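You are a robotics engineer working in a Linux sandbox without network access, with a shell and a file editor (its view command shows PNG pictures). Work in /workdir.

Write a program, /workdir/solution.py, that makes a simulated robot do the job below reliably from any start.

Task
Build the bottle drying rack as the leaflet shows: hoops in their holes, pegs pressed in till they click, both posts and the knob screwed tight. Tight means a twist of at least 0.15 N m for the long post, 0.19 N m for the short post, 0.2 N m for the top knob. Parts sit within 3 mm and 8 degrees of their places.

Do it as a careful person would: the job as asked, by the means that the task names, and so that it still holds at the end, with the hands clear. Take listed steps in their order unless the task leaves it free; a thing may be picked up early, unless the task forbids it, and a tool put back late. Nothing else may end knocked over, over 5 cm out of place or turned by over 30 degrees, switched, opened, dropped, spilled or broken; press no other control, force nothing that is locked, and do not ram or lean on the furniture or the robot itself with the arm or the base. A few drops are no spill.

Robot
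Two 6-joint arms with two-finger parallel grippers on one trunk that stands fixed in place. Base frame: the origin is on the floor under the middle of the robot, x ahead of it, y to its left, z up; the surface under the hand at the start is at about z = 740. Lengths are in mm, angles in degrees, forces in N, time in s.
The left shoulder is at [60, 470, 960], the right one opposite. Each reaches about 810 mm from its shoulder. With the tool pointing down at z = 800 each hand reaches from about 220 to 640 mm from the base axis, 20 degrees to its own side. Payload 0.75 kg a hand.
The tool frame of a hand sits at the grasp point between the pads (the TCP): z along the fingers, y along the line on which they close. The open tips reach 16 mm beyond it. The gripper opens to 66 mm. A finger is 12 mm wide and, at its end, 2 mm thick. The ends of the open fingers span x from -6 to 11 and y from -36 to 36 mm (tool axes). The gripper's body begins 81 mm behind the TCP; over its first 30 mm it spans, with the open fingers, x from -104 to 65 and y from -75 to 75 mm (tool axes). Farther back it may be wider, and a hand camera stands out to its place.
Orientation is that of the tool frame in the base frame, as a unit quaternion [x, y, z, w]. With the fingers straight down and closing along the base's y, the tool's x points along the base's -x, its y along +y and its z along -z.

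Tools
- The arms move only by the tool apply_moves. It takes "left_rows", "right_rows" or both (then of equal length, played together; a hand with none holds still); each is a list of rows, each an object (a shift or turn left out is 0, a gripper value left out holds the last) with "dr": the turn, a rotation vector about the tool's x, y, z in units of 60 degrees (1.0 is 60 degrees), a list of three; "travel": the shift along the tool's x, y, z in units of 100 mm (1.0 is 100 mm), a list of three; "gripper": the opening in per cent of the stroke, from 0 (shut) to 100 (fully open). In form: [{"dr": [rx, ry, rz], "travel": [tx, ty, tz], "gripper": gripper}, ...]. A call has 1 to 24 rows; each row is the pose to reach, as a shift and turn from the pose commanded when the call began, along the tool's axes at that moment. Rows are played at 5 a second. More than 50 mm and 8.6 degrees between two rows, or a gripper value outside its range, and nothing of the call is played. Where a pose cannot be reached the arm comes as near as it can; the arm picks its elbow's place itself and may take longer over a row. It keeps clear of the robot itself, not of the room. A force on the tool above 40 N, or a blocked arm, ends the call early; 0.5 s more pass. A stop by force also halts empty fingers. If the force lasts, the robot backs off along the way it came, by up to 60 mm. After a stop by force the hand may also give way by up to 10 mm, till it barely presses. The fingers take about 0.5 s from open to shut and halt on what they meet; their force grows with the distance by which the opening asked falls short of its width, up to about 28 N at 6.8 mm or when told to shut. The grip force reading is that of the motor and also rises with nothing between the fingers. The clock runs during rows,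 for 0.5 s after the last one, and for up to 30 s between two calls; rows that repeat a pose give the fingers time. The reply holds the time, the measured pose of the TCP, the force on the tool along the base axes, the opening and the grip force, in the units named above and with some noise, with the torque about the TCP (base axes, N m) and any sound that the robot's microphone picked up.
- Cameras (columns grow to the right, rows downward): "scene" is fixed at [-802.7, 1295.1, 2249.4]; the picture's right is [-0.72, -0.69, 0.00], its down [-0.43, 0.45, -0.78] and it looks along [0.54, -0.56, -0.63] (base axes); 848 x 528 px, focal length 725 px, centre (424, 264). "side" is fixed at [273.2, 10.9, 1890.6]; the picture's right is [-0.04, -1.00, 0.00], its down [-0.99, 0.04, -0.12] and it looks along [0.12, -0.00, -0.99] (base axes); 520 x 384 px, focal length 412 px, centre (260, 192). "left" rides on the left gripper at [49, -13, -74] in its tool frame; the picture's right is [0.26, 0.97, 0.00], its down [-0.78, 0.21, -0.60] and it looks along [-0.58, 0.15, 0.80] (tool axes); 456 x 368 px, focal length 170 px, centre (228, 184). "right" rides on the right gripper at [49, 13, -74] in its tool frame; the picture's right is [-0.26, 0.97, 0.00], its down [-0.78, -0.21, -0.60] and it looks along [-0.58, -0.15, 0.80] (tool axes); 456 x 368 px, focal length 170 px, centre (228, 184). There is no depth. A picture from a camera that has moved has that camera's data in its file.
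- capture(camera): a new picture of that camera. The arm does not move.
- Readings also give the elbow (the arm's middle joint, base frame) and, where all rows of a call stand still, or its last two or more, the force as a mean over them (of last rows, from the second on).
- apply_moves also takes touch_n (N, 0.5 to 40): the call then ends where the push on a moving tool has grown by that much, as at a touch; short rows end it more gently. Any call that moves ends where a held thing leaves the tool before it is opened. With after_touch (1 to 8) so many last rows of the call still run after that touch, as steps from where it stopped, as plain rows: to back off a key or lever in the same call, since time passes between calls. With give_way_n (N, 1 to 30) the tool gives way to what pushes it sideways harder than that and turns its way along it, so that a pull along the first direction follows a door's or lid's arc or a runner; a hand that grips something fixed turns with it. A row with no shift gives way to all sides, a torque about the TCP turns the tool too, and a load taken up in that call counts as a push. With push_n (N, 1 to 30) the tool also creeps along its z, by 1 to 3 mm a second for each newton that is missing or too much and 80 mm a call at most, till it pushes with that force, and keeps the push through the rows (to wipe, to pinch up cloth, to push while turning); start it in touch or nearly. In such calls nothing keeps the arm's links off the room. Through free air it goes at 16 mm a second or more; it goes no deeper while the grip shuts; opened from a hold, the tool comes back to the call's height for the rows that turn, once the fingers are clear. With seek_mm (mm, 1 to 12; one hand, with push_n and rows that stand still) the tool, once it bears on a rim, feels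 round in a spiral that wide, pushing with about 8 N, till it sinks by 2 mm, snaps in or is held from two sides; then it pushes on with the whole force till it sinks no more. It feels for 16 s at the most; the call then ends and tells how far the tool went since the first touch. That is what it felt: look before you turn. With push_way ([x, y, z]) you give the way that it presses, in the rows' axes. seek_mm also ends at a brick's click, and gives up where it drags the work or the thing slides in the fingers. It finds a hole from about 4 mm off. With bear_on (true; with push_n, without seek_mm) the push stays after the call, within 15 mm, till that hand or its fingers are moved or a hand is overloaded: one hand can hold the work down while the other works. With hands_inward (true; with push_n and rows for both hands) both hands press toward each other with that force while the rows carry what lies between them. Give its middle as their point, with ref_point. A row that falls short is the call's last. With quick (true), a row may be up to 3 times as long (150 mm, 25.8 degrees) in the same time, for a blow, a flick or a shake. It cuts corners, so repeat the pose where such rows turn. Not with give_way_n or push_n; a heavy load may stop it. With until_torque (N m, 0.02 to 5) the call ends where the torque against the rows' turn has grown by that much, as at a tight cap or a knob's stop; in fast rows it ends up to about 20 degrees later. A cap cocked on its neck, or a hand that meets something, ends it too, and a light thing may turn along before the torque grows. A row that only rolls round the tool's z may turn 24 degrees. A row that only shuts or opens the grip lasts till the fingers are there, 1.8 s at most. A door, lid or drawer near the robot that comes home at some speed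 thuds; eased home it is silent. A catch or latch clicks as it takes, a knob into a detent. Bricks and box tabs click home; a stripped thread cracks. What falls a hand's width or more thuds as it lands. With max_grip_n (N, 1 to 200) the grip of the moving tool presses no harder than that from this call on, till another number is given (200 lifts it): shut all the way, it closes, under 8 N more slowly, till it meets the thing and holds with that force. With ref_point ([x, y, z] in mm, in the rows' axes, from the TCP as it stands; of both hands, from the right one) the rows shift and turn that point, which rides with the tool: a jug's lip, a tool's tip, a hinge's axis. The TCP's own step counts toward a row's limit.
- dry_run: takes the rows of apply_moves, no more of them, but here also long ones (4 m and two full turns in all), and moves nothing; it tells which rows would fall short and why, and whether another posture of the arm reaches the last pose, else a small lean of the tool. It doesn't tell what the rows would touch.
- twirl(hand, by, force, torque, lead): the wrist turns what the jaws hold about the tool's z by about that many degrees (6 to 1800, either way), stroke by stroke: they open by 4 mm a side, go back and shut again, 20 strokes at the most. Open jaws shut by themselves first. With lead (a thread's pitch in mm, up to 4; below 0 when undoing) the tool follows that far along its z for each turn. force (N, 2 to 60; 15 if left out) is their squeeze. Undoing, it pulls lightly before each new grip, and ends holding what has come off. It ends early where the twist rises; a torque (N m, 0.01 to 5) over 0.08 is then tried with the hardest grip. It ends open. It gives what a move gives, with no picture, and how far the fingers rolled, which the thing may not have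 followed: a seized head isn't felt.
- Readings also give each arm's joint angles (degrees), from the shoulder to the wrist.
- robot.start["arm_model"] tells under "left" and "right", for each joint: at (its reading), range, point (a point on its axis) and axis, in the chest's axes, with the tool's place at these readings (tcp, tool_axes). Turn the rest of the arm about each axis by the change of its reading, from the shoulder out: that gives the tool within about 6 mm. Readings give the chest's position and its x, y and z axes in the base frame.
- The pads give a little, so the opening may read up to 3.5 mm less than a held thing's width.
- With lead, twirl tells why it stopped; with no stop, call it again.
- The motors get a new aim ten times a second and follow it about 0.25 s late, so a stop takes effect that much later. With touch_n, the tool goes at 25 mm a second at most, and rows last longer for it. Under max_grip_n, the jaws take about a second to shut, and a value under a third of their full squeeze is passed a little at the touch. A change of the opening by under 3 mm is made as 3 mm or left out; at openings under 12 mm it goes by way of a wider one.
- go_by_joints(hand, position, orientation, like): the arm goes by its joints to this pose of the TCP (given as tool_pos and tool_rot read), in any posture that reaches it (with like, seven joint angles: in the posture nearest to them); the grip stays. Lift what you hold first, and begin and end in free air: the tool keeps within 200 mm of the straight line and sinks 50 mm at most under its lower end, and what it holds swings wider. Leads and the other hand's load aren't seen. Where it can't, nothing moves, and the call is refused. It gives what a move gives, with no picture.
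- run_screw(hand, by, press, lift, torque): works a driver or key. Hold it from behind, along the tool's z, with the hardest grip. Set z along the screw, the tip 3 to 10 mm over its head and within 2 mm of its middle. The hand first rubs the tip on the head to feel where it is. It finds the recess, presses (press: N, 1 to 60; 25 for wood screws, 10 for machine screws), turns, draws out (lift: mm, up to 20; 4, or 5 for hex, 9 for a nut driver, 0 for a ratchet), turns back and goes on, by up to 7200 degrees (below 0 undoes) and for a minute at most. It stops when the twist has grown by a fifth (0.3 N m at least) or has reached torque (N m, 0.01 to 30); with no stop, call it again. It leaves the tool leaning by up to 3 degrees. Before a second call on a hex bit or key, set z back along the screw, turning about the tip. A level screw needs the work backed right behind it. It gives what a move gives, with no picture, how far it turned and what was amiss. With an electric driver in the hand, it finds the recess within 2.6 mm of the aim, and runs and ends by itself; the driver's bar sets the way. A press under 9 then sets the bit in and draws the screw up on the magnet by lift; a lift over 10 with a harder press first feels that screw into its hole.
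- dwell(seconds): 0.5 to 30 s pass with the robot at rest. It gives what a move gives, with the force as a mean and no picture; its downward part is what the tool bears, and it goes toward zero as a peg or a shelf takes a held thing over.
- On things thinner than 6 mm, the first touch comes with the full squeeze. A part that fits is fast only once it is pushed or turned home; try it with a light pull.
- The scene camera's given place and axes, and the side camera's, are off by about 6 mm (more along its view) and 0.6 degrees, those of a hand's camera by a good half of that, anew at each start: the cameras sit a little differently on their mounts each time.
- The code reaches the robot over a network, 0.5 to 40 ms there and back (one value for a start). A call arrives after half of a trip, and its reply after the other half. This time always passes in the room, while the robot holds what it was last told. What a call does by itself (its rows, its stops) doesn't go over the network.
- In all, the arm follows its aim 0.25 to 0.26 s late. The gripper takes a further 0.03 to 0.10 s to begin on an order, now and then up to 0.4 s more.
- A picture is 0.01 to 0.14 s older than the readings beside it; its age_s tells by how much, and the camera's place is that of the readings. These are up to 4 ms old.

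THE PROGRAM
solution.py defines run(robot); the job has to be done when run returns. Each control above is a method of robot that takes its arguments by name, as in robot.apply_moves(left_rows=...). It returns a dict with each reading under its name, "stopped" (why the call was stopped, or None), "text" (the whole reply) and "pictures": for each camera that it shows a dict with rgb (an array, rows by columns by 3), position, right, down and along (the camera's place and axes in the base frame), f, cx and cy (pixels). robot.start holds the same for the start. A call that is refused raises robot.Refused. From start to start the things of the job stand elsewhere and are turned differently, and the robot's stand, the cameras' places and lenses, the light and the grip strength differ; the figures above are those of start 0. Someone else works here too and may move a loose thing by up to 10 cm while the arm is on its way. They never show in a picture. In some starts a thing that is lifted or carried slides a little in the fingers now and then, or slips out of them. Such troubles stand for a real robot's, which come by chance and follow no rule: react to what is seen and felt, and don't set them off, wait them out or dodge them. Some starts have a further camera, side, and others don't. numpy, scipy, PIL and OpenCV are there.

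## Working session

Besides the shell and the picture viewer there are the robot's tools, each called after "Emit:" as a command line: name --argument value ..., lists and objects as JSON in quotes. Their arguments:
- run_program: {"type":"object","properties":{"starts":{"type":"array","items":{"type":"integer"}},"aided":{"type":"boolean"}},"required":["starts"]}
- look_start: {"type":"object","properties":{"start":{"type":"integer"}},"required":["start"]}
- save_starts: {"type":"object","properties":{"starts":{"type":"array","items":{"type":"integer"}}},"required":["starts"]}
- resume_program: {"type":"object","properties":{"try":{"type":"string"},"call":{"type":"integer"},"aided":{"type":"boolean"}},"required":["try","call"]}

Start 0 reads:
t: 0.0
left_tool_pos: [391.8, 375.5, 1083.2]
left_tool_rot: [0.0, 1.0, 0.003, -0.01]
left_contact_force: [0.3, 0.4, -0.1]
left_torque: [-0.05, 0.02, 0.0]
left_opening: 65.9
left_gripper_force: 0.0
left_joint angles: [15.8, -1.8, 0.0, 87.8, 0.1, 95.2, 15.8]
left_elbow: [108.0, 456.0, 1262.0]
right_tool_pos: [348.0, -48.8, 973.3]
right_tool_rot: [-0.003, 1.0, -0.011, -0.007]
right_contact_force: [0.0, -0.1, 0.2]
right_torque: [0.04, 0.0, -0.02]
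right_opening: 65.9
right_gripper_force: 0.0
right_joint angles: [55.6, 33.5, 0.0, 57.3, 0.0, 90.6, 55.3]
right_elbow: [182.1, -292.1, 1177.1]
chest position: [-0.1, -0.1, 959.9]
chest axes: [[1.0, 0.0004, 0.0], [-0.0004, 1.0, 0.0], [0.0, 0.0, 1.0]]
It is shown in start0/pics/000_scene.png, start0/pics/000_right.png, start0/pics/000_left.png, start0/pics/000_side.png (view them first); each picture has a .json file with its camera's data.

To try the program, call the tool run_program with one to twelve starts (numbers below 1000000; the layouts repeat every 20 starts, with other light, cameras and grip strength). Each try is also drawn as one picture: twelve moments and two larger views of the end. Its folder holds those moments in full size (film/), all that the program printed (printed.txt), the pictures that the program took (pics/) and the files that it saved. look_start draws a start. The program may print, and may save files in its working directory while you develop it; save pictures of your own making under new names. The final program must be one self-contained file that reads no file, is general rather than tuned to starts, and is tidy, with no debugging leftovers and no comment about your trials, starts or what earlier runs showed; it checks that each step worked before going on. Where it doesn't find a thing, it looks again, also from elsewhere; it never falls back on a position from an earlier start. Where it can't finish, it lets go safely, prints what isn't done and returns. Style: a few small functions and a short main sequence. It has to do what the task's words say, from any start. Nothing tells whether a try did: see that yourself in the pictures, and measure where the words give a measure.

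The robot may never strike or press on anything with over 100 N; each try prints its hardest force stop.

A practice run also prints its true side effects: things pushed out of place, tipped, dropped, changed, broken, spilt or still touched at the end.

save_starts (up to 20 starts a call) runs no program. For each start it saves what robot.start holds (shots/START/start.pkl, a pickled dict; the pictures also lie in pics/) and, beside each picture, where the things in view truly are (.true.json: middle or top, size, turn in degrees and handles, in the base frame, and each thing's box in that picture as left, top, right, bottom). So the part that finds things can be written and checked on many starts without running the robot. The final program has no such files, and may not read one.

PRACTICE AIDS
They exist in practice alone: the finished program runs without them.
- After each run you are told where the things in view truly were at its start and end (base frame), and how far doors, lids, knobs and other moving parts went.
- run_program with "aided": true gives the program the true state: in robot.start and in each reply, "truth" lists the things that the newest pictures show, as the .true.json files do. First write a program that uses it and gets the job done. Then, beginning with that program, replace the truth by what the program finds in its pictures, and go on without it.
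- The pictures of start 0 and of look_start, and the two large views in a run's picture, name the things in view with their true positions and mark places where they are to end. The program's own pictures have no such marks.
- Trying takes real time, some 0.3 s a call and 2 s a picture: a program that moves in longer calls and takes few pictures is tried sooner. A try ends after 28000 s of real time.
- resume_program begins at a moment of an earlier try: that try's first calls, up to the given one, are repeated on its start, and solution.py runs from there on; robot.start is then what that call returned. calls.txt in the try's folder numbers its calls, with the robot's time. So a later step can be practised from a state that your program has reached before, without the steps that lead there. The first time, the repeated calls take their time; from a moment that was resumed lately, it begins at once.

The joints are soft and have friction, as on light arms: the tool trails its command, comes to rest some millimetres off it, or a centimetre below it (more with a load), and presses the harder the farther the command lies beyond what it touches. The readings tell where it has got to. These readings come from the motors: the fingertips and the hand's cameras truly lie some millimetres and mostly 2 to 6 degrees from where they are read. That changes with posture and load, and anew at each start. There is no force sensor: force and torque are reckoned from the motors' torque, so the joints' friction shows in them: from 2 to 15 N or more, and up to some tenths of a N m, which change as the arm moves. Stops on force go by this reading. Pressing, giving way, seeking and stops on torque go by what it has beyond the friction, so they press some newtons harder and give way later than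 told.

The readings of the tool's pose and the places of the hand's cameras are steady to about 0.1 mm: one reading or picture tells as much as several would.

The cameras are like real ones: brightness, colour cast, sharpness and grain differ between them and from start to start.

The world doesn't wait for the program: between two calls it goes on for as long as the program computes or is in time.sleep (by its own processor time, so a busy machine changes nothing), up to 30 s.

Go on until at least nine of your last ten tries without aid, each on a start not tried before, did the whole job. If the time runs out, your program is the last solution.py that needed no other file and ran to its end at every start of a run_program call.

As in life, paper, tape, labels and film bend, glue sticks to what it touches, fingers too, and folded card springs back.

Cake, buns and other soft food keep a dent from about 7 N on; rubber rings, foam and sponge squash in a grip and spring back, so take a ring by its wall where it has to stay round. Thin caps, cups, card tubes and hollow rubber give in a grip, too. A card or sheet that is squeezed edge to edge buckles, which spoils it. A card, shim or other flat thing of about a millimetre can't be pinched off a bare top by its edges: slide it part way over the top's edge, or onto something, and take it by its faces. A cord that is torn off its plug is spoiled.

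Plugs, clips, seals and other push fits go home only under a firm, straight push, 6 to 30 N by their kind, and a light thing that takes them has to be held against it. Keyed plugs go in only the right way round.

```bash
cd /workdir; ls -laR . | head -60; cat start0/pics/*.json; nproc; free -g; python3 --version
```

```text
.:
total 16
drwxr-xr-x  4 agent agent 4096 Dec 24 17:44 .
drwxr-xr-x 22 root  root  4096 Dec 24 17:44 ..
drwxr-xr-x  2 agent agent 4096 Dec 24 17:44 pics
drwxr-xr-x  3 agent agent 4096 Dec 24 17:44 start0

./pics:
total 8
drwxr-xr-x 2 agent agent 4096 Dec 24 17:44 .
drwxr-xr-x 4 agent agent 4096 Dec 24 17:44 ..

./start0:
total 12
drwxr-xr-x 3 agent agent 4096 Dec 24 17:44 .
drwxr-xr-x 4 agent agent 4096 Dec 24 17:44 ..
drwxr-xr-x 2 agent agent 4096 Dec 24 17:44 pics

./start0/pics:
total 1508
drwxr-xr-x 2 agent agent   4096 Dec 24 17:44 .
drwxr-xr-x 3 agent agent   4096 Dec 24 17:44 ..
-rw-r--r-- 1 agent agent    195 Jan  1  1970 000_left.json
-rw-r--r-- 1 agent agent 238856 Jan  1  1970 000_left.png
-rw-r--r-- 1 agent agent    198 Jan  1  1970 000_right.json
-rw-r--r-- 1 agent agent 238428 Jan  1  1970 000_right.png
-rw-r--r-- 1 agent agent    198 Jan  1  1970 000_scene.json
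-rw-r--r-- 1 agent agent 697119 Jan  1  1970 000_scene.png
-rw-r--r-- 1 agent agent    194 Jan  1  1970 000_side.json
-rw-r--r-- 1 agent agent 333025 Jan  1  1970 000_side.png
{"position": [345.2, 363.9, 1157.8], "right": [-0.2558, 0.9667, 0.0092], "down": [0.7879, 0.2029, 0.5815], "along": [0.5602, 0.156, -0.8135], "f": 170.1, "cx": 228.0, "cy": 184.0, "age_s": 0.031}{"position": [299.4, -35.7, 1046.5], "right": [0.2501, 0.9679, -0.0239], "down": [0.7856, -0.1885, 0.5894], "along": [0.5659, -0.1662, -0.8075], "f": 170.1, "cx": 228.0, "cy": 184.0, "age_s": 0.044}{"position": [-802.7, 1295.1, 2249.4], "right": [-0.7194, -0.6946, 0.0], "down": [-0.435, 0.4505, -0.7796], "along": [0.5415, -0.5608, -0.6263], "f": 725.3, "cx": 424.0, "cy": 264.0, "age_s": 0.047}{"position": [273.2, 10.9, 1890.6], "right": [-0.0388, -0.9992, 0.0], "down": [-0.9925, 0.0385, -0.116], "along": [0.116, -0.0045, -0.9932], "f": 412.4, "cx": 260.0, "cy": 192.0, "age_s": 0.065}2
               total        used        free      shared  buff/cache   available
Mem:               3           0           3           0           0           3
Swap:              0           0           0
Python 3.13.15
```

View /workdir/start0/pics/000_scene.png

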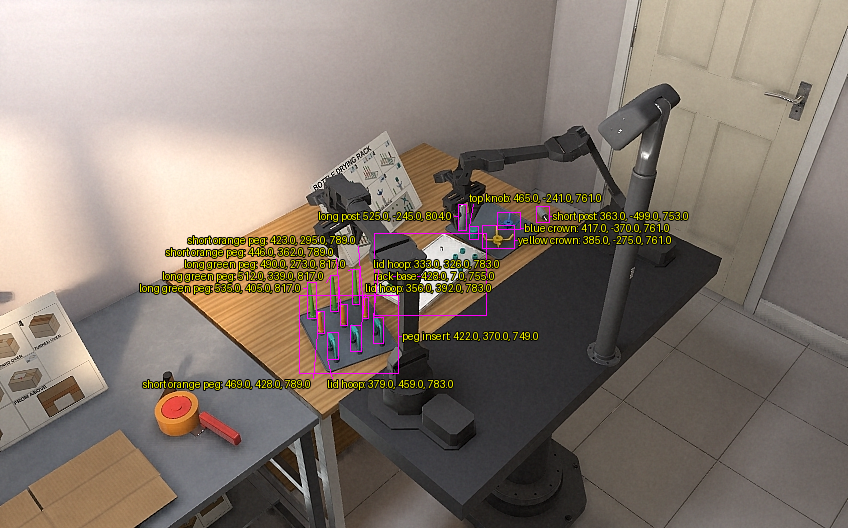

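View /workdir/start0/pics/000_right.png

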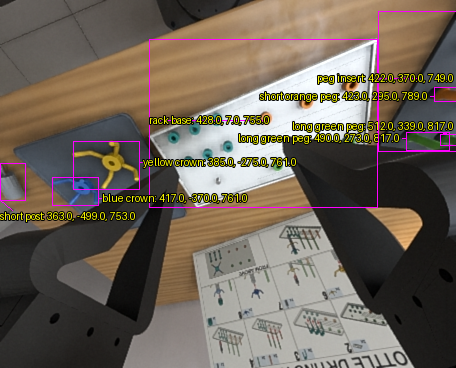

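View /workdir/start0/pics/000_left.png

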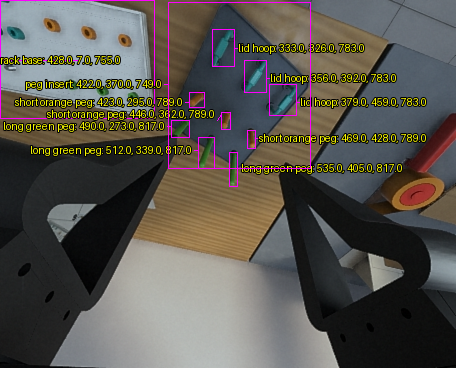

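View /workdir/start0/pics/000_side.png

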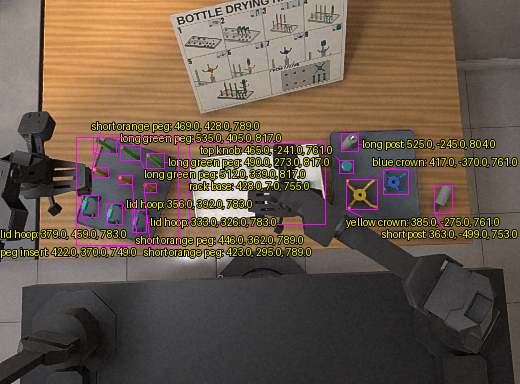

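Emit:
save_starts --starts '[0,1,2,3,4,5,6,7,8,9,10,11,12,13,14,15,16,17,18,19]'

```text
shots/0: start.pkl, pics/000_scene.true.json, pics/000_right.true.json, pics/000_left.true.json, pics/000_side.true.json
shots/1: start.pkl, pics/000_scene.true.json, pics/000_right.true.json, pics/000_left.true.json, pics/000_side.true.json
shots/2: start.pkl, pics/000_scene.true.json, pics/000_right.true.json, pics/000_left.true.json, pics/000_side.true.json
shots/3: start.pkl, pics/000_scene.true.json, pics/000_right.true.json, pics/000_left.true.json, pics/000_side.true.json
shots/4: start.pkl, pics/000_scene.true.json, pics/000_right.true.json, pics/000_left.true.json, pics/000_side.true.json
shots/5: start.pkl, pics/000_scene.true.json, pics/000_right.true.json, pics/000_left.true.json, pics/000_side.true.json
shots/6: start.pkl, pics/000_scene.true.json, pics/000_right.true.json, pics/000_left.true.json, pics/000_side.true.json
shots/7: start.pkl, pics/000_scene.true.json, pics/000_right.true.json, pics/000_left.true.json, pics/000_side.true.json
shots/8: start.pkl, pics/000_scene.true.json, pics/000_right.true.json, pics/000_left.true.json, pics/000_side.true.json
shots/9: start.pkl, pics/000_scene.true.json, pics/000_right.true.json, pics/000_left.true.json, pics/000_side.true.json
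shots/10: start.pkl, pics/000_scene.true.json, pics/000_right.true.json, pics/000_left.true.json, pics/000_side.true.json
shots/11: start.pkl, pics/000_scene.true.json, pics/000_right.true.json, pics/000_left.true.json, pics/000_side.true.json
shots/12: start.pkl, pics/000_scene.true.json, pics/000_right.true.json, pics/000_left.true.json, pics/000_side.true.json
shots/13: start.pkl, pics/000_scene.true.json, pics/000_right.true.json, pics/000_left.true.json, pics/000_side.true.json
shots/14: start.pkl, pics/000_scene.true.json, pics/000_right.true.json, pics/000_left.true.json, pics/000_side.true.json
shots/15: start.pkl, pics/000_scene.true.json, pics/000_right.true.json, pics/000_left.true.json, pics/000_side.true.json
shots/16: start.pkl, pics/000_scene.true.json, pics/000_right.true.json, pics/000_left.true.json, pics/000_side.true.json
shots/17: start.pkl, pics/000_scene.true.json, pics/000_right.true.json, pics/000_left.true.json, pics/000_side.true.json
shots/18: start.pkl, pics/000_scene.true.json, pics/000_right.true.json, pics/000_left.true.json, pics/000_side.true.json
shots/19: start.pkl, pics/000_scene.true.json, pics/000_right.true.json, pics/000_left.true.json, pics/000_side.true.json
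```

```bash
cd /workdir; ls -la shots/0 shots/0/pics; cat shots/0/pics/000_scene.true.json; echo; python3 -c "
import pickle
s=pickle.load(open('shots/0/start.pkl','rb'))
for k,v in s.items():
    if k=='pictures':
        for c,p in v.items(): print(c,{a:(b if a!='rgb' else b.shape) for a,b in p.items()})
    else: print(k,':',v)
"
```

```text
shots/0:
total 2900
drwxr-xr-x  3 agent agent    4096 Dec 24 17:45 .
drwxr-xr-x 22 agent agent    4096 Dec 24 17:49 ..
drwxr-xr-x  2 agent agent    4096 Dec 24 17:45 pics
-rw-r--r--  1 agent agent 2954147 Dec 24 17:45 start.pkl

shots/0/pics:
total 1516
drwxr-xr-x 2 agent agent   4096 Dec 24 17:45 .
drwxr-xr-x 3 agent agent   4096 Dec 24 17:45 ..
-rw-r--r-- 1 agent agent    195 Jan  1  1970 000_left.json
-rw-r--r-- 1 agent agent 233103 Jan  1  1970 000_left.png
-rw-r--r-- 1 agent agent   2617 Jan  1  1970 000_left.true.json
-rw-r--r-- 1 agent agent    198 Jan  1  1970 000_right.json
-rw-r--r-- 1 agent agent 233974 Jan  1  1970 000_right.png
-rw-r--r-- 1 agent agent   2533 Jan  1  1970 000_right.true.json
-rw-r--r-- 1 agent agent    198 Jan  1  1970 000_scene.json
-rw-r--r-- 1 agent agent 707268 Jan  1  1970 000_scene.png
-rw-r--r-- 1 agent agent   2774 Jan  1  1970 000_scene.true.json
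-rw-r--r-- 1 agent agent    194 Jan  1  1970 000_side.json
-rw-r--r-- 1 agent agent 328771 Jan  1  1970 000_side.png
-rw-r--r-- 1 agent agent   2769 Jan  1  1970 000_side.true.json
{"time_s": 0.0, "things": [{"name": "rack base", "centre": [428.0, 7.0, 755.0], "size": [360.0, 180.0, 31.0], "yaw": -84.0, "tilt": 0, "foot_top_z": [740.0, 771.0], "box": [374, 233, 486, 315]}, {"name": "lid hoop", "centre": [379.0, 459.0, 783.0], "size": [12.0, 60.0, 75.0], "yaw": -109.0, "tilt": 0, "foot_top_z": [745.0, 820.0], "box": [327, 332, 338, 359]}, {"name": "lid hoop", "centre": [356.0, 392.0, 783.0], "size": [12.0, 60.0, 75.0], "yaw": -109.0, "tilt": 0, "foot_top_z": [745.0, 820.0], "box": [350, 325, 361, 351]}, {"name": "lid hoop", "centre": [333.0, 326.0, 783.0], "size": [12.0, 60.0, 75.0], "yaw": -109.0, "tilt": 0, "foot_top_z": [745.0, 820.0], "box": [373, 317, 383, 343]}, {"name": "yellow crown", "centre": [385.0, -275.0, 761.0], "size": [83.0, 83.0, 32.0], "yaw": -90.0, "tilt": 0, "foot_top_z": [745.0, 777.0], "box": [482, 225, 514, 248]}, {"name": "blue crown", "centre": [417.0, -370.0, 761.0], "size": [63.0, 63.0, 32.0], "yaw": 78.0, "tilt": 0, "foot_top_z": [745.0, 777.0], "box": [497, 212, 520, 229]}, {"name": "long green peg", "centre": [535.0, 405.0, 817.0], "size": [18.0, 18.0, 142.0], "yaw": -109.0, "tilt": 0, "foot_top_z": [746.0, 888.0], "box": [307, 282, 316, 318]}, {"name": "long green peg", "centre": [512.0, 339.0, 817.0], "size": [18.0, 18.0, 142.0], "yaw": -109.0, "tilt": 0, "foot_top_z": [746.0, 888.0], "box": [330, 275, 338, 311]}, {"name": "long green peg", "centre": [490.0, 273.0, 817.0], "size": [18.0, 18.0, 142.0], "yaw": -109.0, "tilt": 0, "foot_top_z": [746.0, 888.0], "box": [352, 269, 359, 304]}, {"name": "short orange peg", "centre": [469.0, 428.0, 789.0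], "size": [18.0, 18.0, 87.0], "yaw": -109.0, "tilt": 0, "foot_top_z": [746.0, 833.0], "box": [317, 311, 324, 333]}, {"name": "short orange peg", "centre": [446.0, 362.0, 789.0], "size": [18.0, 18.0, 87.0], "yaw": -109.0, "tilt": 0, "foot_top_z": [746.0, 833.0], "box": [340, 304, 347, 325]}, {"name": "short orange peg", "centre": [423.0, 295.0, 789.0], "size": [18.0, 18.0, 87.0], "yaw": -109.0, "tilt": 0, "foot_top_z": [746.0, 833.0], "box": [362, 297, 368, 318]}, {"name": "long post", "centre": [525.0, -245.0, 804.0], "size": [26.0, 26.0, 119.0], "yaw": -90.0, "tilt": 0, "foot_top_z": [745.0, 864.0], "box": [458, 204, 466, 230]}, {"name": "short post", "centre": [363.0, -499.0, 753.0], "size": [26.0, 26.0, 79.0], "yaw": 149.0, "tilt": 90, "foot_top_z": [740.0, 766.0], "box": [536, 206, 549, 222]}, {"name": "top knob", "centre": [465.0, -241.0, 761.0], "size": [32.0, 32.0, 32.0], "yaw": 119.0, "tilt": 0, "foot_top_z": [745.0, 777.0], "box": [469, 226, 478, 239]}, {"name": "peg insert", "centre": [422.0, 370.0, 749.0], "size": [220.0, 255.0, 18.0], "yaw": -109.0, "tilt": 0, "foot_top_z": [740.0, 758.0], "box": [299, 295, 398, 373]}]}
stopped : None
text : t: 0.0
left_tool_pos: [391.8, 375.5, 1083.2]
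left_tool_rot: [0.0, 1.0, 0.003, -0.01]
left_contact_force: [0.3, 0.4, -0.1]
left_torque: [-0.05, 0.02, 0.0]
left_opening: 65.9
left_gripper_force: 0.0
left_joint angles: [15.8, -1.8, 0.0, 87.8, 0.1, 95.2, 15.8]
left_elbow: [108.0, 456.0, 1262.0]
right_tool_pos: [348.0, -48.8, 973.3]
right_tool_rot: [-0.003, 1.0, -0.011, -0.007]
right_contact_force: [0.0, -0.1, 0.2]
right_torque: [0.04, 0.0, -0.02]
right_opening: 65.9
right_gripper_force: 0.0
right_joint angles: [55.6, 33.5, 0.0, 57.3, 0.0, 90.6, 55.3]
right_elbow: [182.1, -292.1, 1177.1]
chest position: [-0.1, -0.1, 959.9]
chest axes: [[1.0, 0.0004, 0.0], [-0.0004, 1.0, 0.0], [0.0, 0.0, 1.0]]
t : 0.0
left_tool_pos : [391.8, 375.5, 1083.2]
left_tool_rot : [0.0, 1.0, 0.003, -0.01]
left_contact_force : [0.3, 0.4, -0.1]
left_torque : [-0.05, 0.02, 0.0]
left_opening : 65.9
left_gripper_force : 0.0
left_joint angles : [15.8, -1.8, 0.0, 87.8, 0.1, 95.2, 15.8]
left_elbow : [108.0, 456.0, 1262.0]
right_tool_pos : [348.0, -48.8, 973.3]
right_tool_rot : [-0.003, 1.0, -0.011, -0.007]
right_contact_force : [0.0, -0.1, 0.2]
right_torque : [0.04, 0.0, -0.02]
right_opening : 65.9
right_gripper_force : 0.0
right_joint angles : [55.6, 33.5, 0.0, 57.3, 0.0, 90.6, 55.3]
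right_elbow : [182.1, -292.1, 1177.1]
chest position : [-0.1, -0.1, 959.9]
chest axes : [[1.0, 0.0004, 0.0], [-0.0004, 1.0, 0.0], [0.0, 0.0, 1.0]]
scene {'position': array([-802.7, 1295.1, 2249.4]), 'right': array([-0.7194, -0.6946,  0.    ]), 'down': array([-0.435 ,  0.4505, -0.7796]), 'along': array([ 0.5415, -0.5608, -0.6263]), 'f': 725.3, 'cx': 424.0, 'cy': 264.0, 'age_s': 0.047, 'rgb': (528, 848, 3)}
right {'position': array([ 299.4,  -35.7, 1046.5]), 'right': array([ 0.2501,  0.9679, -0.0239]), 'down': array([ 0.7856, -0.1885,  0.5894]), 'along': array([ 0.5659, -0.1662, -0.8075]), 'f': 170.1, 'cx': 228.0, 'cy': 184.0, 'age_s': 0.044, 'rgb': (368, 456, 3)}
left {'position': array([ 345.2,  363.9, 1157.8]), 'right': array([-0.2558,  0.9667,  0.0092]), 'down': array([0.7879, 0.2029, 0.5815]), 'along': array([ 0.5602,  0.156 , -0.8135]), 'f': 170.1, 'cx': 228.0, 'cy': 184.0, 'age_s': 0.031, 'rgb': (368, 456, 3)}
side {'position': array([ 273.2,   10.9, 1890.6]), 'right': array([-0.0388, -0.9992,  0.    ]), 'down': array([-0.9925,  0.0385, -0.116 ]), 'along': array([ 0.116 , -0.0045, -0.9932]), 'f': 412.4, 'cx': 260.0, 'cy': 192.0, 'age_s': 0.065, 'rgb': (384, 520, 3)}
arm_model : {'left': {'at': [15.85, -1.82, 0.0, 87.79, 0.07, 95.23, 15.79], 'range': [[-175.0, 175.0], [-104.0, 70.0], [0.0, 0.0], [2.0, 178.0], [-175.0, 175.0], [-105.0, 126.0], [-175.0, 175.0]], 'point': [[60.0, 470.0, -48.0], [60.0, 470.0, 0.0], [60.0, 470.0, 0.0], [108.1, 456.3, 301.7], [300.0, 401.9, 315.8], [396.0, 374.6, 322.8], [393.8, 375.1, 218.1]], 'axis': [[0.0, 0.0, -1.0], [0.2731, 0.962, 0.0], [0.0, 0.0, 0.0], [0.2731, 0.962, 0.0], [-0.9596, 0.2724, -0.0703], [0.2732, 0.962, -0.0013], [0.0204, -0.0045, 0.9998]], 'slides': [False, False, False, False, False, False, False], 'tcp': [392.0, 375.5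, 123.1], 'tool_axes': [[-0.9998, 0.0004, 0.0196], [0.0005, 1.0, 0.0045], [-0.0196, 0.0045, -0.9998]]}, 'right': {'at': [55.63, 33.5, 0.0, 57.32, 0.02, 90.62, 55.25], 'range': [[-175.0, 175.0], [-104.0, 70.0], [0.0, 0.0], [2.0, 178.0], [-175.0, 175.0], [-105.0, 126.0], [-175.0, 175.0]], 'point': [[60.0, -470.0, -48.1], [60.0, -470.0, 0.0], [60.0, -470.0, 0.0], [181.5, -292.3, 217.3], [294.4, -127.3, 214.4], [350.9, -44.8, 213.0], [349.4, -46.9, 108.3]], 'axis': [[0.0, 0.0, 1.0], [-0.8254, 0.5646, 0.0], [0.0, 0.0, 0.0], [-0.8254, 0.5646, 0.0], [0.5645, 0.8253, -0.0144], [-0.8254, 0.5646, 0.0004], [-0.0145, -0.0206, -0.9997]], 'slides': [False, False, False, False, False, False, False], 'tcp': [348.1, -48.9, 13.3], 'tool_axes': [[-0.9999, -0.0056, 0.0138], [-0.0059, 0.9998, -0.0205], [-0.0137, -0.0205, -0.9997]]}}
```

```bash
cd /workdir; mkdir -p dev view; cat > dev/summ.py <<'E'
import pickle, json, numpy as np
for i in range(20):
    s=pickle.load(open(f'shots/{i}/start.pkl','rb'))
    th={}
    import glob
    seen=[]
    for f in glob.glob(f'shots/{i}/pics/*.true.json'):
        for t in json.load(open(f))['things']:
            k=(t['name'],tuple(t['centre']))
            if k not in th: th[k]=t
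    print('==',i,list(s['pictures']),s['left_tool_pos'],s['right_tool_pos'],s['chest position'],s['chest axes'][0], s['pictures']['scene']['position'], s['pictures']['scene']['f'],s['pictures']['left']['f'])
    for k in sorted(th):
        t=th[k]
        if 'peg' in t['name'] and 'insert' not in t['name'] or 'hoop' in t['name']:
            continue
        print('   ',t['name'],t['centre'],t['size'],t['yaw'],t['tilt'],t['foot_top_z'])
    print('    n',{n:sum(1 for k in th if k[0]==n) for n in set(k[0] for k in th) if 'peg' in n or 'hoop' in n})
E
python3 dev/summ.py
```

```text
== 0 ['scene', 'right', 'left', 'side'] [391.8, 375.5, 1083.2] [348.0, -48.8, 973.3] [-0.1, -0.1, 959.9] [1.0, 0.0004, 0.0] [-802.7 1295.1 2249.4] 725.3 170.1
    blue crown [417.0, -370.0, 761.0] [63.0, 63.0, 32.0] 78.0 0 [745.0, 777.0]
    long post [525.0, -245.0, 804.0] [26.0, 26.0, 119.0] -90.0 0 [745.0, 864.0]
    peg insert [422.0, 370.0, 749.0] [220.0, 255.0, 18.0] -109.0 0 [740.0, 758.0]
    rack base [428.0, 7.0, 755.0] [360.0, 180.0, 31.0] -84.0 0 [740.0, 771.0]
    short post [363.0, -499.0, 753.0] [26.0, 26.0, 79.0] 149.0 90 [740.0, 766.0]
    top knob [465.0, -241.0, 761.0] [32.0, 32.0, 32.0] 119.0 0 [745.0, 777.0]
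    yellow crown [385.0, -275.0, 761.0] [83.0, 83.0, 32.0] -90.0 0 [745.0, 777.0]
    n {'short orange peg': 3, 'peg insert': 1, 'long green peg': 3, 'lid hoop': 3}
== 1 ['scene', 'right', 'left', 'side'] [413.3, 404.2, 1025.5] [350.1, 14.0, 951.1] [-0.0, 0.2, 960.1] [1.0, 0.0, 0.0] [-287.1 -865.9 2226.9] 725.3 170.1
    blue crown [455.0, -335.0, 761.0] [63.0, 63.0, 32.0] -90.0 0 [745.0, 777.0]
    long post [575.0, -195.0, 804.0] [26.0, 26.0, 119.0] -90.0 0 [745.0, 864.0]
    peg insert [485.0, 422.0, 749.0] [220.0, 255.0, 18.0] -85.0 0 [740.0, 758.0]
    rack base [565.0, 74.0, 755.0] [360.0, 180.0, 31.0] -99.0 0 [740.0, 771.0]
    short post [461.0, -446.0, 753.0] [26.0, 26.0, 79.0] 126.0 90 [735.0, 771.0]
    top knob [536.0, -416.0, 756.0] [32.0, 32.0, 32.0] -44.0 0 [740.0, 772.0]
    yellow crown [467.0, -219.0, 761.0] [83.0, 83.0, 32.0] 97.0 0 [745.0, 777.0]
    n {'short orange peg': 3, 'peg insert': 1, 'long green peg': 3, 'lid hoop': 3}
== 2 ['scene', 'right', 'left', 'side'] [396.1, 303.9, 1042.7] [279.9, -65.0, 953.3] [-0.1, -0.0, 959.8] [1.0, 0.0, 0.0] [-225.9  398.2 1522.2] 725.3 170.1
    blue crown [388.0, -481.0, 761.0] [63.0, 63.0, 32.0] 177.0 0 [745.0, 777.0]
    long post [475.0, -345.0, 804.0] [26.0, 26.0, 119.0] -90.0 0 [745.0, 864.0]
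    peg insert [396.0, 282.0, 749.0] [220.0, 255.0, 18.0] -91.0 0 [740.0, 758.0]
    rack base [426.0, -90.0, 755.0] [360.0, 180.0, 31.0] -84.0 0 [740.0, 771.0]
    short post [274.0, -130.0, 753.0] [26.0, 26.0, 79.0] 99.0 90 [740.0, 766.0]
    top knob [417.0, -574.0, 756.0] [32.0, 32.0, 32.0] 22.0 0 [740.0, 772.0]
    yellow crown [372.0, -383.0, 761.0] [83.0, 83.0, 32.0] 104.0 0 [745.0, 777.0]
    n {'short orange peg': 3, 'peg insert': 1, 'long green peg': 3, 'lid hoop': 3}
== 3 ['scene', 'right', 'left', 'side'] [369.8, 194.5, 980.9] [339.2, -93.7, 994.7] [0.1, 0.0, 960.1] [1.0, 0.0, 0.0] [-216.3 1120.3 1984.9] 725.3 170.1
    blue crown [405.0, -485.0, 761.0] [63.0, 63.0, 32.0] -90.0 0 [745.0, 777.0]
    long post [525.0, -345.0, 804.0] [26.0, 26.0, 119.0] -90.0 0 [745.0, 864.0]
    peg insert [420.0, 277.0, 749.0] [220.0, 255.0, 18.0] -84.0 0 [740.0, 758.0]
    rack base [498.0, -58.0, 755.0] [360.0, 180.0, 31.0] 92.0 0 [740.0, 771.0]
    short post [326.0, -581.0, 753.0] [26.0, 26.0, 79.0] -30.0 90 [740.0, 766.0]
    top knob [593.0, -282.0, 756.0] [32.0, 32.0, 32.0] 116.0 0 [740.0, 772.0]
    yellow crown [392.0, -361.0, 761.0] [83.0, 83.0, 32.0] -43.0 0 [745.0, 777.0]
    n {'short orange peg': 3, 'peg insert': 1, 'long green peg': 3, 'lid hoop': 3}
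== 4 ['scene', 'right', 'left', 'side'] [305.7, 330.0, 1039.2] [400.5, -587.7, 942.5] [0.3, 0.0, 960.3] [1.0, 0.0004, 0.0] [-156.8  958.  2265.6] 725.3 170.1
    blue crown [355.0, -385.0, 761.0] [63.0, 63.0, 32.0] -90.0 0 [745.0, 777.0]
    long post [475.0, -245.0, 804.0] [26.0, 26.0, 119.0] -90.0 0 [745.0, 864.0]
    peg insert [365.0, 383.0, 749.0] [220.0, 255.0, 18.0] -88.0 0 [740.0, 758.0]
    rack base [382.0, 36.0, 755.0] [360.0, 180.0, 31.0] -93.0 0 [740.0, 771.0]
    short post [595.0, -287.0, 753.0] [26.0, 26.0, 79.0] 132.0 90 [735.0, 771.0]
    top knob [361.0, -499.0, 756.0] [32.0, 32.0, 32.0] 97.0 0 [740.0, 772.0]
    yellow crown [335.0, -275.0, 761.0] [83.0, 83.0, 32.0] -90.0 0 [745.0, 777.0]
    n {'short orange peg': 3, 'peg insert': 1, 'long green peg': 3, 'lid hoop': 3}
== 5 ['scene', 'right', 'left', 'side'] [370.8, 192.7, 1030.7] [341.0, -87.9, 985.9] [0.1, -0.2, 960.0] [1.0, 0.0, 0.0] [-273.6  373.6 1413.8] 725.3 170.1
    blue crown [449.0, -476.0, 761.0] [63.0, 63.0, 32.0] 140.0 0 [745.0, 777.0]
    long post [525.0, -345.0, 804.0] [26.0, 26.0, 119.0] -90.0 0 [745.0, 864.0]
    peg insert [420.0, 263.0, 749.0] [220.0, 255.0, 18.0] -103.0 0 [740.0, 758.0]
    rack base [464.0, -21.0, 755.0] [360.0, 180.0, 31.0] -179.0 0 [740.0, 771.0]
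    short post [455.0, -615.0, 753.0] [26.0, 26.0, 79.0] 123.0 90 [740.0, 766.0]
    top knob [610.0, -242.0, 756.0] [32.0, 32.0, 32.0] -56.0 0 [740.0, 772.0]
    yellow crown [404.0, -351.0, 761.0] [83.0, 83.0, 32.0] -16.0 0 [745.0, 777.0]
    n {'short orange peg': 3, 'peg insert': 1, 'long green peg': 3, 'lid hoop': 3}
== 6 ['scene', 'right', 'left', 'side'] [342.7, 285.4, 1009.3] [342.8, -79.4, 981.3] [0.1, 0.1, 960.1] [1.0, 0.0, 0.0] [ 673.4  575.6 1568.2] 597.5 170.1
    blue crown [403.0, -439.0, 761.0] [63.0, 63.0, 32.0] -90.0 0 [745.0, 777.0]
    long post [523.0, -299.0, 804.0] [26.0, 26.0, 119.0] -90.0 0 [745.0, 864.0]
    peg insert [436.0, 322.0, 749.0] [220.0, 255.0, 18.0] -87.0 0 [740.0, 758.0]
    rack base [458.0, -32.0, 755.0] [360.0, 180.0, 31.0] -63.0 0 [740.0, 771.0]
    short post [523.0, -374.0, 784.0] [26.0, 26.0, 79.0] -90.0 0 [745.0, 824.0]
    top knob [523.0, -449.0, 761.0] [32.0, 32.0, 32.0] -90.0 0 [745.0, 777.0]
    yellow crown [383.0, -329.0, 761.0] [83.0, 83.0, 32.0] -90.0 0 [745.0, 777.0]
    n {'short orange peg': 3, 'peg insert': 1, 'long green peg': 3, 'lid hoop': 3}
== 7 ['scene', 'right', 'left', 'side'] [368.8, 196.4, 986.3] [283.7, -48.8, 1079.4] [-0.2, 0.0, 960.1] [1.0, 0.0, 0.0] [ 823.3 -553.  1713.9] 556.8 170.1
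    blue crown [405.0, -485.0, 761.0] [63.0, 63.0, 32.0] -90.0 0 [745.0, 777.0]
    long post [525.0, -345.0, 804.0] [26.0, 26.0, 119.0] -90.0 0 [745.0, 864.0]
    peg insert [417.0, 293.0, 749.0] [220.0, 255.0, 18.0] -83.0 0 [740.0, 758.0]
    rack base [494.0, -69.0, 755.0] [360.0, 180.0, 31.0] -87.0 0 [740.0, 771.0]
    short post [317.0, -163.0, 753.0] [26.0, 26.0, 79.0] -160.0 90 [740.0, 766.0]
    top knob [336.0, -565.0, 756.0] [32.0, 32.0, 32.0] 84.0 0 [740.0, 772.0]
    yellow crown [385.0, -375.0, 761.0] [83.0, 83.0, 32.0] -90.0 0 [745.0, 777.0]
    n {'short orange peg': 3, 'peg insert': 1, 'long green peg': 3, 'lid hoop': 3}
== 8 ['scene', 'right', 'left', 'side'] [327.3, 133.5, 1019.5] [265.8, -114.3, 1078.0] [0.0, 0.0, 959.9] [1.0, 0.0, 0.0] [ 110.8 -728.1 1552.4] 503.6 170.1
    blue crown [455.0, -535.0, 761.0] [63.0, 63.0, 32.0] -90.0 0 [745.0, 777.0]
    long post [575.0, -395.0, 804.0] [26.0, 26.0, 119.0] -90.0 0 [745.0, 864.0]
    peg insert [465.0, 214.0, 749.0] [220.0, 255.0, 18.0] -95.0 0 [740.0, 758.0]
    rack base [508.0, -130.0, 755.0] [360.0, 180.0, 31.0] -89.0 0 [740.0, 771.0]
    short post [711.0, -376.0, 753.0] [26.0, 26.0, 79.0] 24.0 90 [740.0, 766.0]
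    top knob [366.0, -256.0, 756.0] [32.0, 32.0, 32.0] -148.0 0 [740.0, 772.0]
    yellow crown [435.0, -425.0, 761.0] [83.0, 83.0, 32.0] -90.0 0 [745.0, 777.0]
    n {'short orange peg': 3, 'peg insert': 1, 'long green peg': 3, 'lid hoop': 3}
== 9 ['scene', 'right', 'left', 'side'] [311.0, 170.3, 1063.9] [282.0, -59.1, 1043.0] [0.0, 0.1, 959.9] [1.0, 0.0, 0.0] [ 848.4  527.7 1476.1] 685.7 170.1
    blue crown [403.0, -474.0, 761.0] [63.0, 63.0, 32.0] -88.0 0 [745.0, 777.0]
    long post [523.0, -334.0, 804.0] [26.0, 26.0, 119.0] -89.0 0 [745.0, 864.0]
    peg insert [442.0, 276.0, 749.0] [220.0, 255.0, 18.0] -94.0 0 [740.0, 758.0]
    rack base [434.0, -87.0, 755.0] [360.0, 180.0, 31.0] -94.0 0 [740.0, 771.0]
    short post [461.0, -490.0, 758.0] [26.0, 26.0, 79.0] 126.0 90 [740.0, 776.0]
    top knob [471.0, -611.0, 756.0] [32.0, 32.0, 32.0] 138.0 0 [740.0, 772.0]
    yellow crown [384.0, -366.0, 761.0] [83.0, 83.0, 32.0] -89.0 0 [745.0, 777.0]
    n {'short orange peg': 3, 'peg insert': 1, 'long green peg': 3, 'lid hoop': 3}
== 10 ['scene', 'right', 'left', 'side'] [439.6, 320.5, 986.2] [348.9, -37.4, 951.6] [0.0, 0.1, 960.1] [1.0, 0.0, 0.0] [ 683.5  690.7 1464.4] 672.1 170.1
    blue crown [384.0, -432.0, 761.0] [63.0, 63.0, 32.0] 4.0 0 [745.0, 777.0]
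    long post [475.0, -295.0, 804.0] [26.0, 26.0, 119.0] -90.0 0 [745.0, 864.0]
    peg insert [391.0, 339.0, 749.0] [220.0, 255.0, 18.0] -106.0 0 [740.0, 758.0]
    rack base [434.0, -30.0, 755.0] [360.0, 180.0, 31.0] -93.0 0 [740.0, 771.0]
    short post [639.0, -252.0, 753.0] [26.0, 26.0, 79.0] -125.0 90 [740.0, 766.0]
    top knob [425.0, -562.0, 756.0] [32.0, 32.0, 32.0] 138.0 0 [740.0, 772.0]
    yellow crown [342.0, -305.0, 761.0] [83.0, 83.0, 32.0] -177.0 0 [745.0, 777.0]
    n {'short orange peg': 3, 'peg insert': 1, 'long green peg': 3, 'lid hoop': 3}
== 11 ['scene', 'right', 'left', 'side'] [308.8, 412.9, 1072.6] [287.1, 4.0, 1033.2] [-0.2, 0.0, 960.0] [1.0, 0.0, 0.0] [   3.7  600.2 1644.3] 625.8 170.1
    blue crown [382.0, -326.0, 761.0] [63.0, 63.0, 32.0] 161.0 0 [745.0, 777.0]
    long post [475.0, -195.0, 804.0] [26.0, 26.0, 119.0] -90.0 0 [745.0, 864.0]
    peg insert [364.0, 411.0, 749.0] [220.0, 255.0, 18.0] -91.0 0 [740.0, 758.0]
    rack base [407.0, 87.0, 755.0] [360.0, 180.0, 31.0] -88.0 0 [740.0, 771.0]
    short post [563.0, -27.0, 753.0] [26.0, 26.0, 79.0] -108.0 90 [740.0, 766.0]
    top knob [393.0, -461.0, 756.0] [32.0, 32.0, 32.0] 123.0 0 [740.0, 772.0]
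    yellow crown [344.0, -204.0, 761.0] [83.0, 83.0, 32.0] 69.0 0 [745.0, 777.0]
    n {'short orange peg': 3, 'peg insert': 1, 'long green peg': 3, 'lid hoop': 3}
== 12 ['scene', 'right', 'left', 'side'] [448.1, 401.1, 1057.4] [349.3, -36.8, 951.7] [0.0, 0.1, 960.1] [1.0, 0.0, 0.0] [ -336.3 -1174.2  2020. ] 725.3 170.1
    blue crown [355.0, -435.0, 761.0] [63.0, 63.0, 32.0] -90.0 0 [745.0, 777.0]
    long post [475.0, -295.0, 804.0] [26.0, 26.0, 119.0] -90.0 0 [745.0, 864.0]
    peg insert [378.0, 325.0, 749.0] [220.0, 255.0, 18.0] -95.0 0 [740.0, 758.0]
    rack base [450.0, -40.0, 755.0] [360.0, 180.0, 31.0] -86.0 0 [740.0, 771.0]
    short post [292.0, -27.0, 753.0] [26.0, 26.0, 79.0] -145.0 90 [740.0, 766.0]
    top knob [351.0, -525.0, 756.0] [32.0, 32.0, 32.0] 52.0 0 [740.0, 772.0]
    yellow crown [335.0, -325.0, 761.0] [83.0, 83.0, 32.0] -90.0 0 [745.0, 777.0]
    n {'short orange peg': 3, 'peg insert': 1, 'long green peg': 3, 'lid hoop': 3}
== 13 ['scene', 'right', 'left', 'side'] [341.0, 242.4, 1054.8] [284.5, -42.2, 1019.2] [-0.1, 0.0, 960.1] [1.0, 0.0004, 0.0] [ 791.5 -482.2 1706.3] 549.0 170.1
    blue crown [355.0, -435.0, 761.0] [63.0, 63.0, 32.0] -90.0 0 [745.0, 777.0]
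    long post [475.0, -295.0, 804.0] [26.0, 26.0, 119.0] -90.0 0 [745.0, 864.0]
    peg insert [394.0, 310.0, 749.0] [220.0, 255.0, 18.0] -89.0 0 [740.0, 758.0]
    rack base [390.0, -33.0, 755.0] [360.0, 180.0, 31.0] -78.0 0 [740.0, 771.0]
    short post [353.0, -567.0, 753.0] [26.0, 26.0, 79.0] -6.0 90 [740.0, 766.0]
    top knob [475.0, -445.0, 761.0] [32.0, 32.0, 32.0] -90.0 0 [745.0, 777.0]
    yellow crown [390.0, -313.0, 761.0] [83.0, 83.0, 32.0] 28.0 0 [745.0, 777.0]
    n {'short orange peg': 3, 'peg insert': 1, 'long green peg': 3, 'lid hoop': 3}
== 14 ['scene', 'right', 'left', 'side'] [439.8, 334.2, 1018.7] [286.0, -32.1, 1064.6] [-0.0, -0.2, 959.9] [1.0, 0.0, 0.0] [ 945.6  674.4 1948.4] 725.3 170.1
    blue crown [491.0, -377.0, 761.0] [63.0, 63.0, 32.0] -164.0 0 [745.0, 777.0]
    long post [575.0, -245.0, 804.0] [26.0, 26.0, 119.0] -90.0 0 [745.0, 864.0]
    peg insert [472.0, 386.0, 749.0] [220.0, 255.0, 18.0] -92.0 0 [740.0, 758.0]
    rack base [506.0, 23.0, 755.0] [360.0, 180.0, 31.0] -94.0 0 [740.0, 771.0]
    short post [708.0, -183.0, 753.0] [26.0, 26.0, 79.0] 27.0 90 [740.0, 766.0]
    top knob [533.0, -495.0, 756.0] [32.0, 32.0, 32.0] -102.0 0 [740.0, 772.0]
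    yellow crown [464.0, -257.0, 761.0] [83.0, 83.0, 32.0] 176.0 0 [745.0, 777.0]
    n {'short orange peg': 3, 'peg insert': 1, 'long green peg': 3, 'lid hoop': 3}
== 15 ['scene', 'right', 'left', 'side'] [350.4, 384.5, 1025.4] [287.5, 4.2, 1039.7] [-0.2, 0.1, 960.0] [1.0, 0.0, 0.0] [ 492.1 -778.1 1384.5] 497.6 170.1
    blue crown [452.0, -375.0, 761.0] [63.0, 63.0, 32.0] -153.0 0 [745.0, 777.0]
    long post [525.0, -245.0, 804.0] [26.0, 26.0, 119.0] -90.0 0 [745.0, 864.0]
    peg insert [423.0, 358.0, 749.0] [220.0, 255.0, 18.0] -88.0 0 [740.0, 758.0]
    rack base [419.0, 21.0, 755.0] [360.0, 180.0, 31.0] -71.0 0 [740.0, 771.0]
    short post [480.0, -250.0, 758.0] [26.0, 26.0, 79.0] -138.0 90 [745.0, 771.0]
    top knob [361.0, -407.0, 761.0] [32.0, 32.0, 32.0] -102.0 0 [745.0, 777.0]
    yellow crown [385.0, -275.0, 761.0] [83.0, 83.0, 32.0] -90.0 0 [745.0, 777.0]
    n {'short orange peg': 3, 'peg insert': 1, 'long green peg': 3, 'lid hoop': 3}
== 16 ['scene', 'right', 'left', 'side'] [395.3, 221.2, 989.1] [283.6, -51.3, 1074.0] [0.1, -0.1, 960.0] [1.0, 0.0, 0.0] [ 197.6 -688.4 1496.6] 480.6 170.1
    blue crown [455.0, -435.0, 761.0] [63.0, 63.0, 32.0] -90.0 0 [745.0, 777.0]
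    long post [575.0, -295.0, 804.0] [26.0, 26.0, 119.0] -90.0 0 [745.0, 864.0]
    peg insert [472.0, 316.0, 749.0] [220.0, 255.0, 18.0] -104.0 0 [740.0, 758.0]
    rack base [506.0, -49.0, 755.0] [360.0, 180.0, 31.0] -94.0 0 [740.0, 771.0]
    short post [575.0, -370.0, 784.0] [26.0, 26.0, 79.0] -90.0 0 [745.0, 824.0]
    top knob [658.0, -109.0, 756.0] [32.0, 32.0, 32.0] -148.0 0 [740.0, 772.0]
    yellow crown [483.0, -331.0, 761.0] [83.0, 83.0, 32.0] 171.0 0 [745.0, 777.0]
    n {'short orange peg': 3, 'peg insert': 1, 'long green peg': 3, 'lid hoop': 3}
== 17 ['scene', 'right', 'left', 'side'] [361.3, 209.3, 999.2] [279.9, -68.7, 953.4] [0.1, 0.0, 960.0] [1.0, 0.0, 0.0] [ 876.3  513.2 1374.5] 725.3 170.1
    blue crown [346.0, -484.0, 761.0] [63.0, 63.0, 32.0] -91.0 0 [745.0, 777.0]
    long post [470.0, -347.0, 804.0] [26.0, 26.0, 119.0] -91.0 0 [745.0, 864.0]
    peg insert [373.0, 269.0, 749.0] [220.0, 255.0, 18.0] -89.0 0 [740.0, 758.0]
    rack base [450.0, -71.0, 755.0] [360.0, 180.0, 31.0] -81.0 0 [740.0, 771.0]
    short post [345.0, -342.0, 758.0] [26.0, 26.0, 79.0] -176.0 90 [742.0, 773.0]
    top knob [466.0, -497.0, 761.0] [32.0, 32.0, 32.0] -91.0 0 [745.0, 777.0]
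    yellow crown [385.0, -381.0, 761.0] [83.0, 83.0, 32.0] -13.0 0 [745.0, 777.0]
    n {'short orange peg': 3, 'peg insert': 1, 'long green peg': 3, 'lid hoop': 3}
== 18 ['scene', 'right', 'left', 'side'] [358.2, 358.1, 1080.9] [286.7, 10.7, 992.0] [-0.2, -0.1, 960.0] [1.0, 0.0004, 0.0] [-176.  -587.6 1993.5] 665.6 170.1
    blue crown [352.0, -369.0, 761.0] [63.0, 63.0, 32.0] -91.0 0 [745.0, 777.0]
    long post [473.0, -230.0, 804.0] [26.0, 26.0, 119.0] -91.0 0 [745.0, 864.0]
    peg insert [396.0, 360.0, 749.0] [220.0, 255.0, 18.0] -88.0 0 [740.0, 758.0]
    rack base [436.0, 30.0, 755.0] [360.0, 180.0, 31.0] -87.0 0 [740.0, 771.0]
    short post [406.0, -465.0, 753.0] [26.0, 26.0, 79.0] -163.0 90 [737.0, 768.0]
    top knob [340.0, -486.0, 756.0] [32.0, 32.0, 32.0] -23.0 0 [740.0, 772.0]
    yellow crown [392.0, -279.0, 761.0] [83.0, 83.0, 32.0] -89.0 0 [745.0, 777.0]
    n {'short orange peg': 3, 'peg insert': 1, 'long green peg': 3, 'lid hoop': 3}
== 19 ['scene', 'right', 'left', 'side'] [378.4, 250.8, 1011.6] [342.4, -82.0, 1017.0] [-0.1, -0.1, 959.9] [1.0, 0.0, 0.0] [-403.5 -893.5 1609.7] 725.3 170.1
    blue crown [434.0, -426.0, 761.0] [63.0, 63.0, 32.0] 77.0 0 [745.0, 777.0]
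    long post [525.0, -295.0, 804.0] [26.0, 26.0, 119.0] -90.0 0 [745.0, 864.0]
    peg insert [419.0, 320.0, 749.0] [220.0, 255.0, 18.0] -86.0 0 [740.0, 758.0]
    rack base [467.0, -32.0, 755.0] [360.0, 180.0, 31.0] -71.0 0 [740.0, 771.0]
    short post [525.0, -370.0, 784.0] [26.0, 26.0, 79.0] -90.0 0 [745.0, 824.0]
    top knob [459.0, -548.0, 756.0] [32.0, 32.0, 32.0] 124.0 0 [740.0, 772.0]
    yellow crown [410.0, -304.0, 761.0] [83.0, 83.0, 32.0] -120.0 0 [745.0, 777.0]
    n {'short orange peg': 3, 'peg insert': 1, 'long green peg': 3, 'lid hoop': 3}
```

```bash
cd /workdir; python3 -c "
from PIL import Image
for cam,cols in (('side',4),('scene',4)):
    ims=[Image.open(f'shots/{i}/pics/000_{cam}.png') for i in range(20)]
    w,h=ims[0].size
    if cam=='scene': ims=[im.resize((w*6//10,h*6//10)) for im in ims]; w,h=ims[0].size
    M=Image.new('RGB',(w*cols,h*5))
    for i,im in enumerate(ims): M.paste(im,((i%cols)*w,(i//cols)*h))
    M.save(f'view/all_{cam}.png')
"
```

```text
(no output)
```

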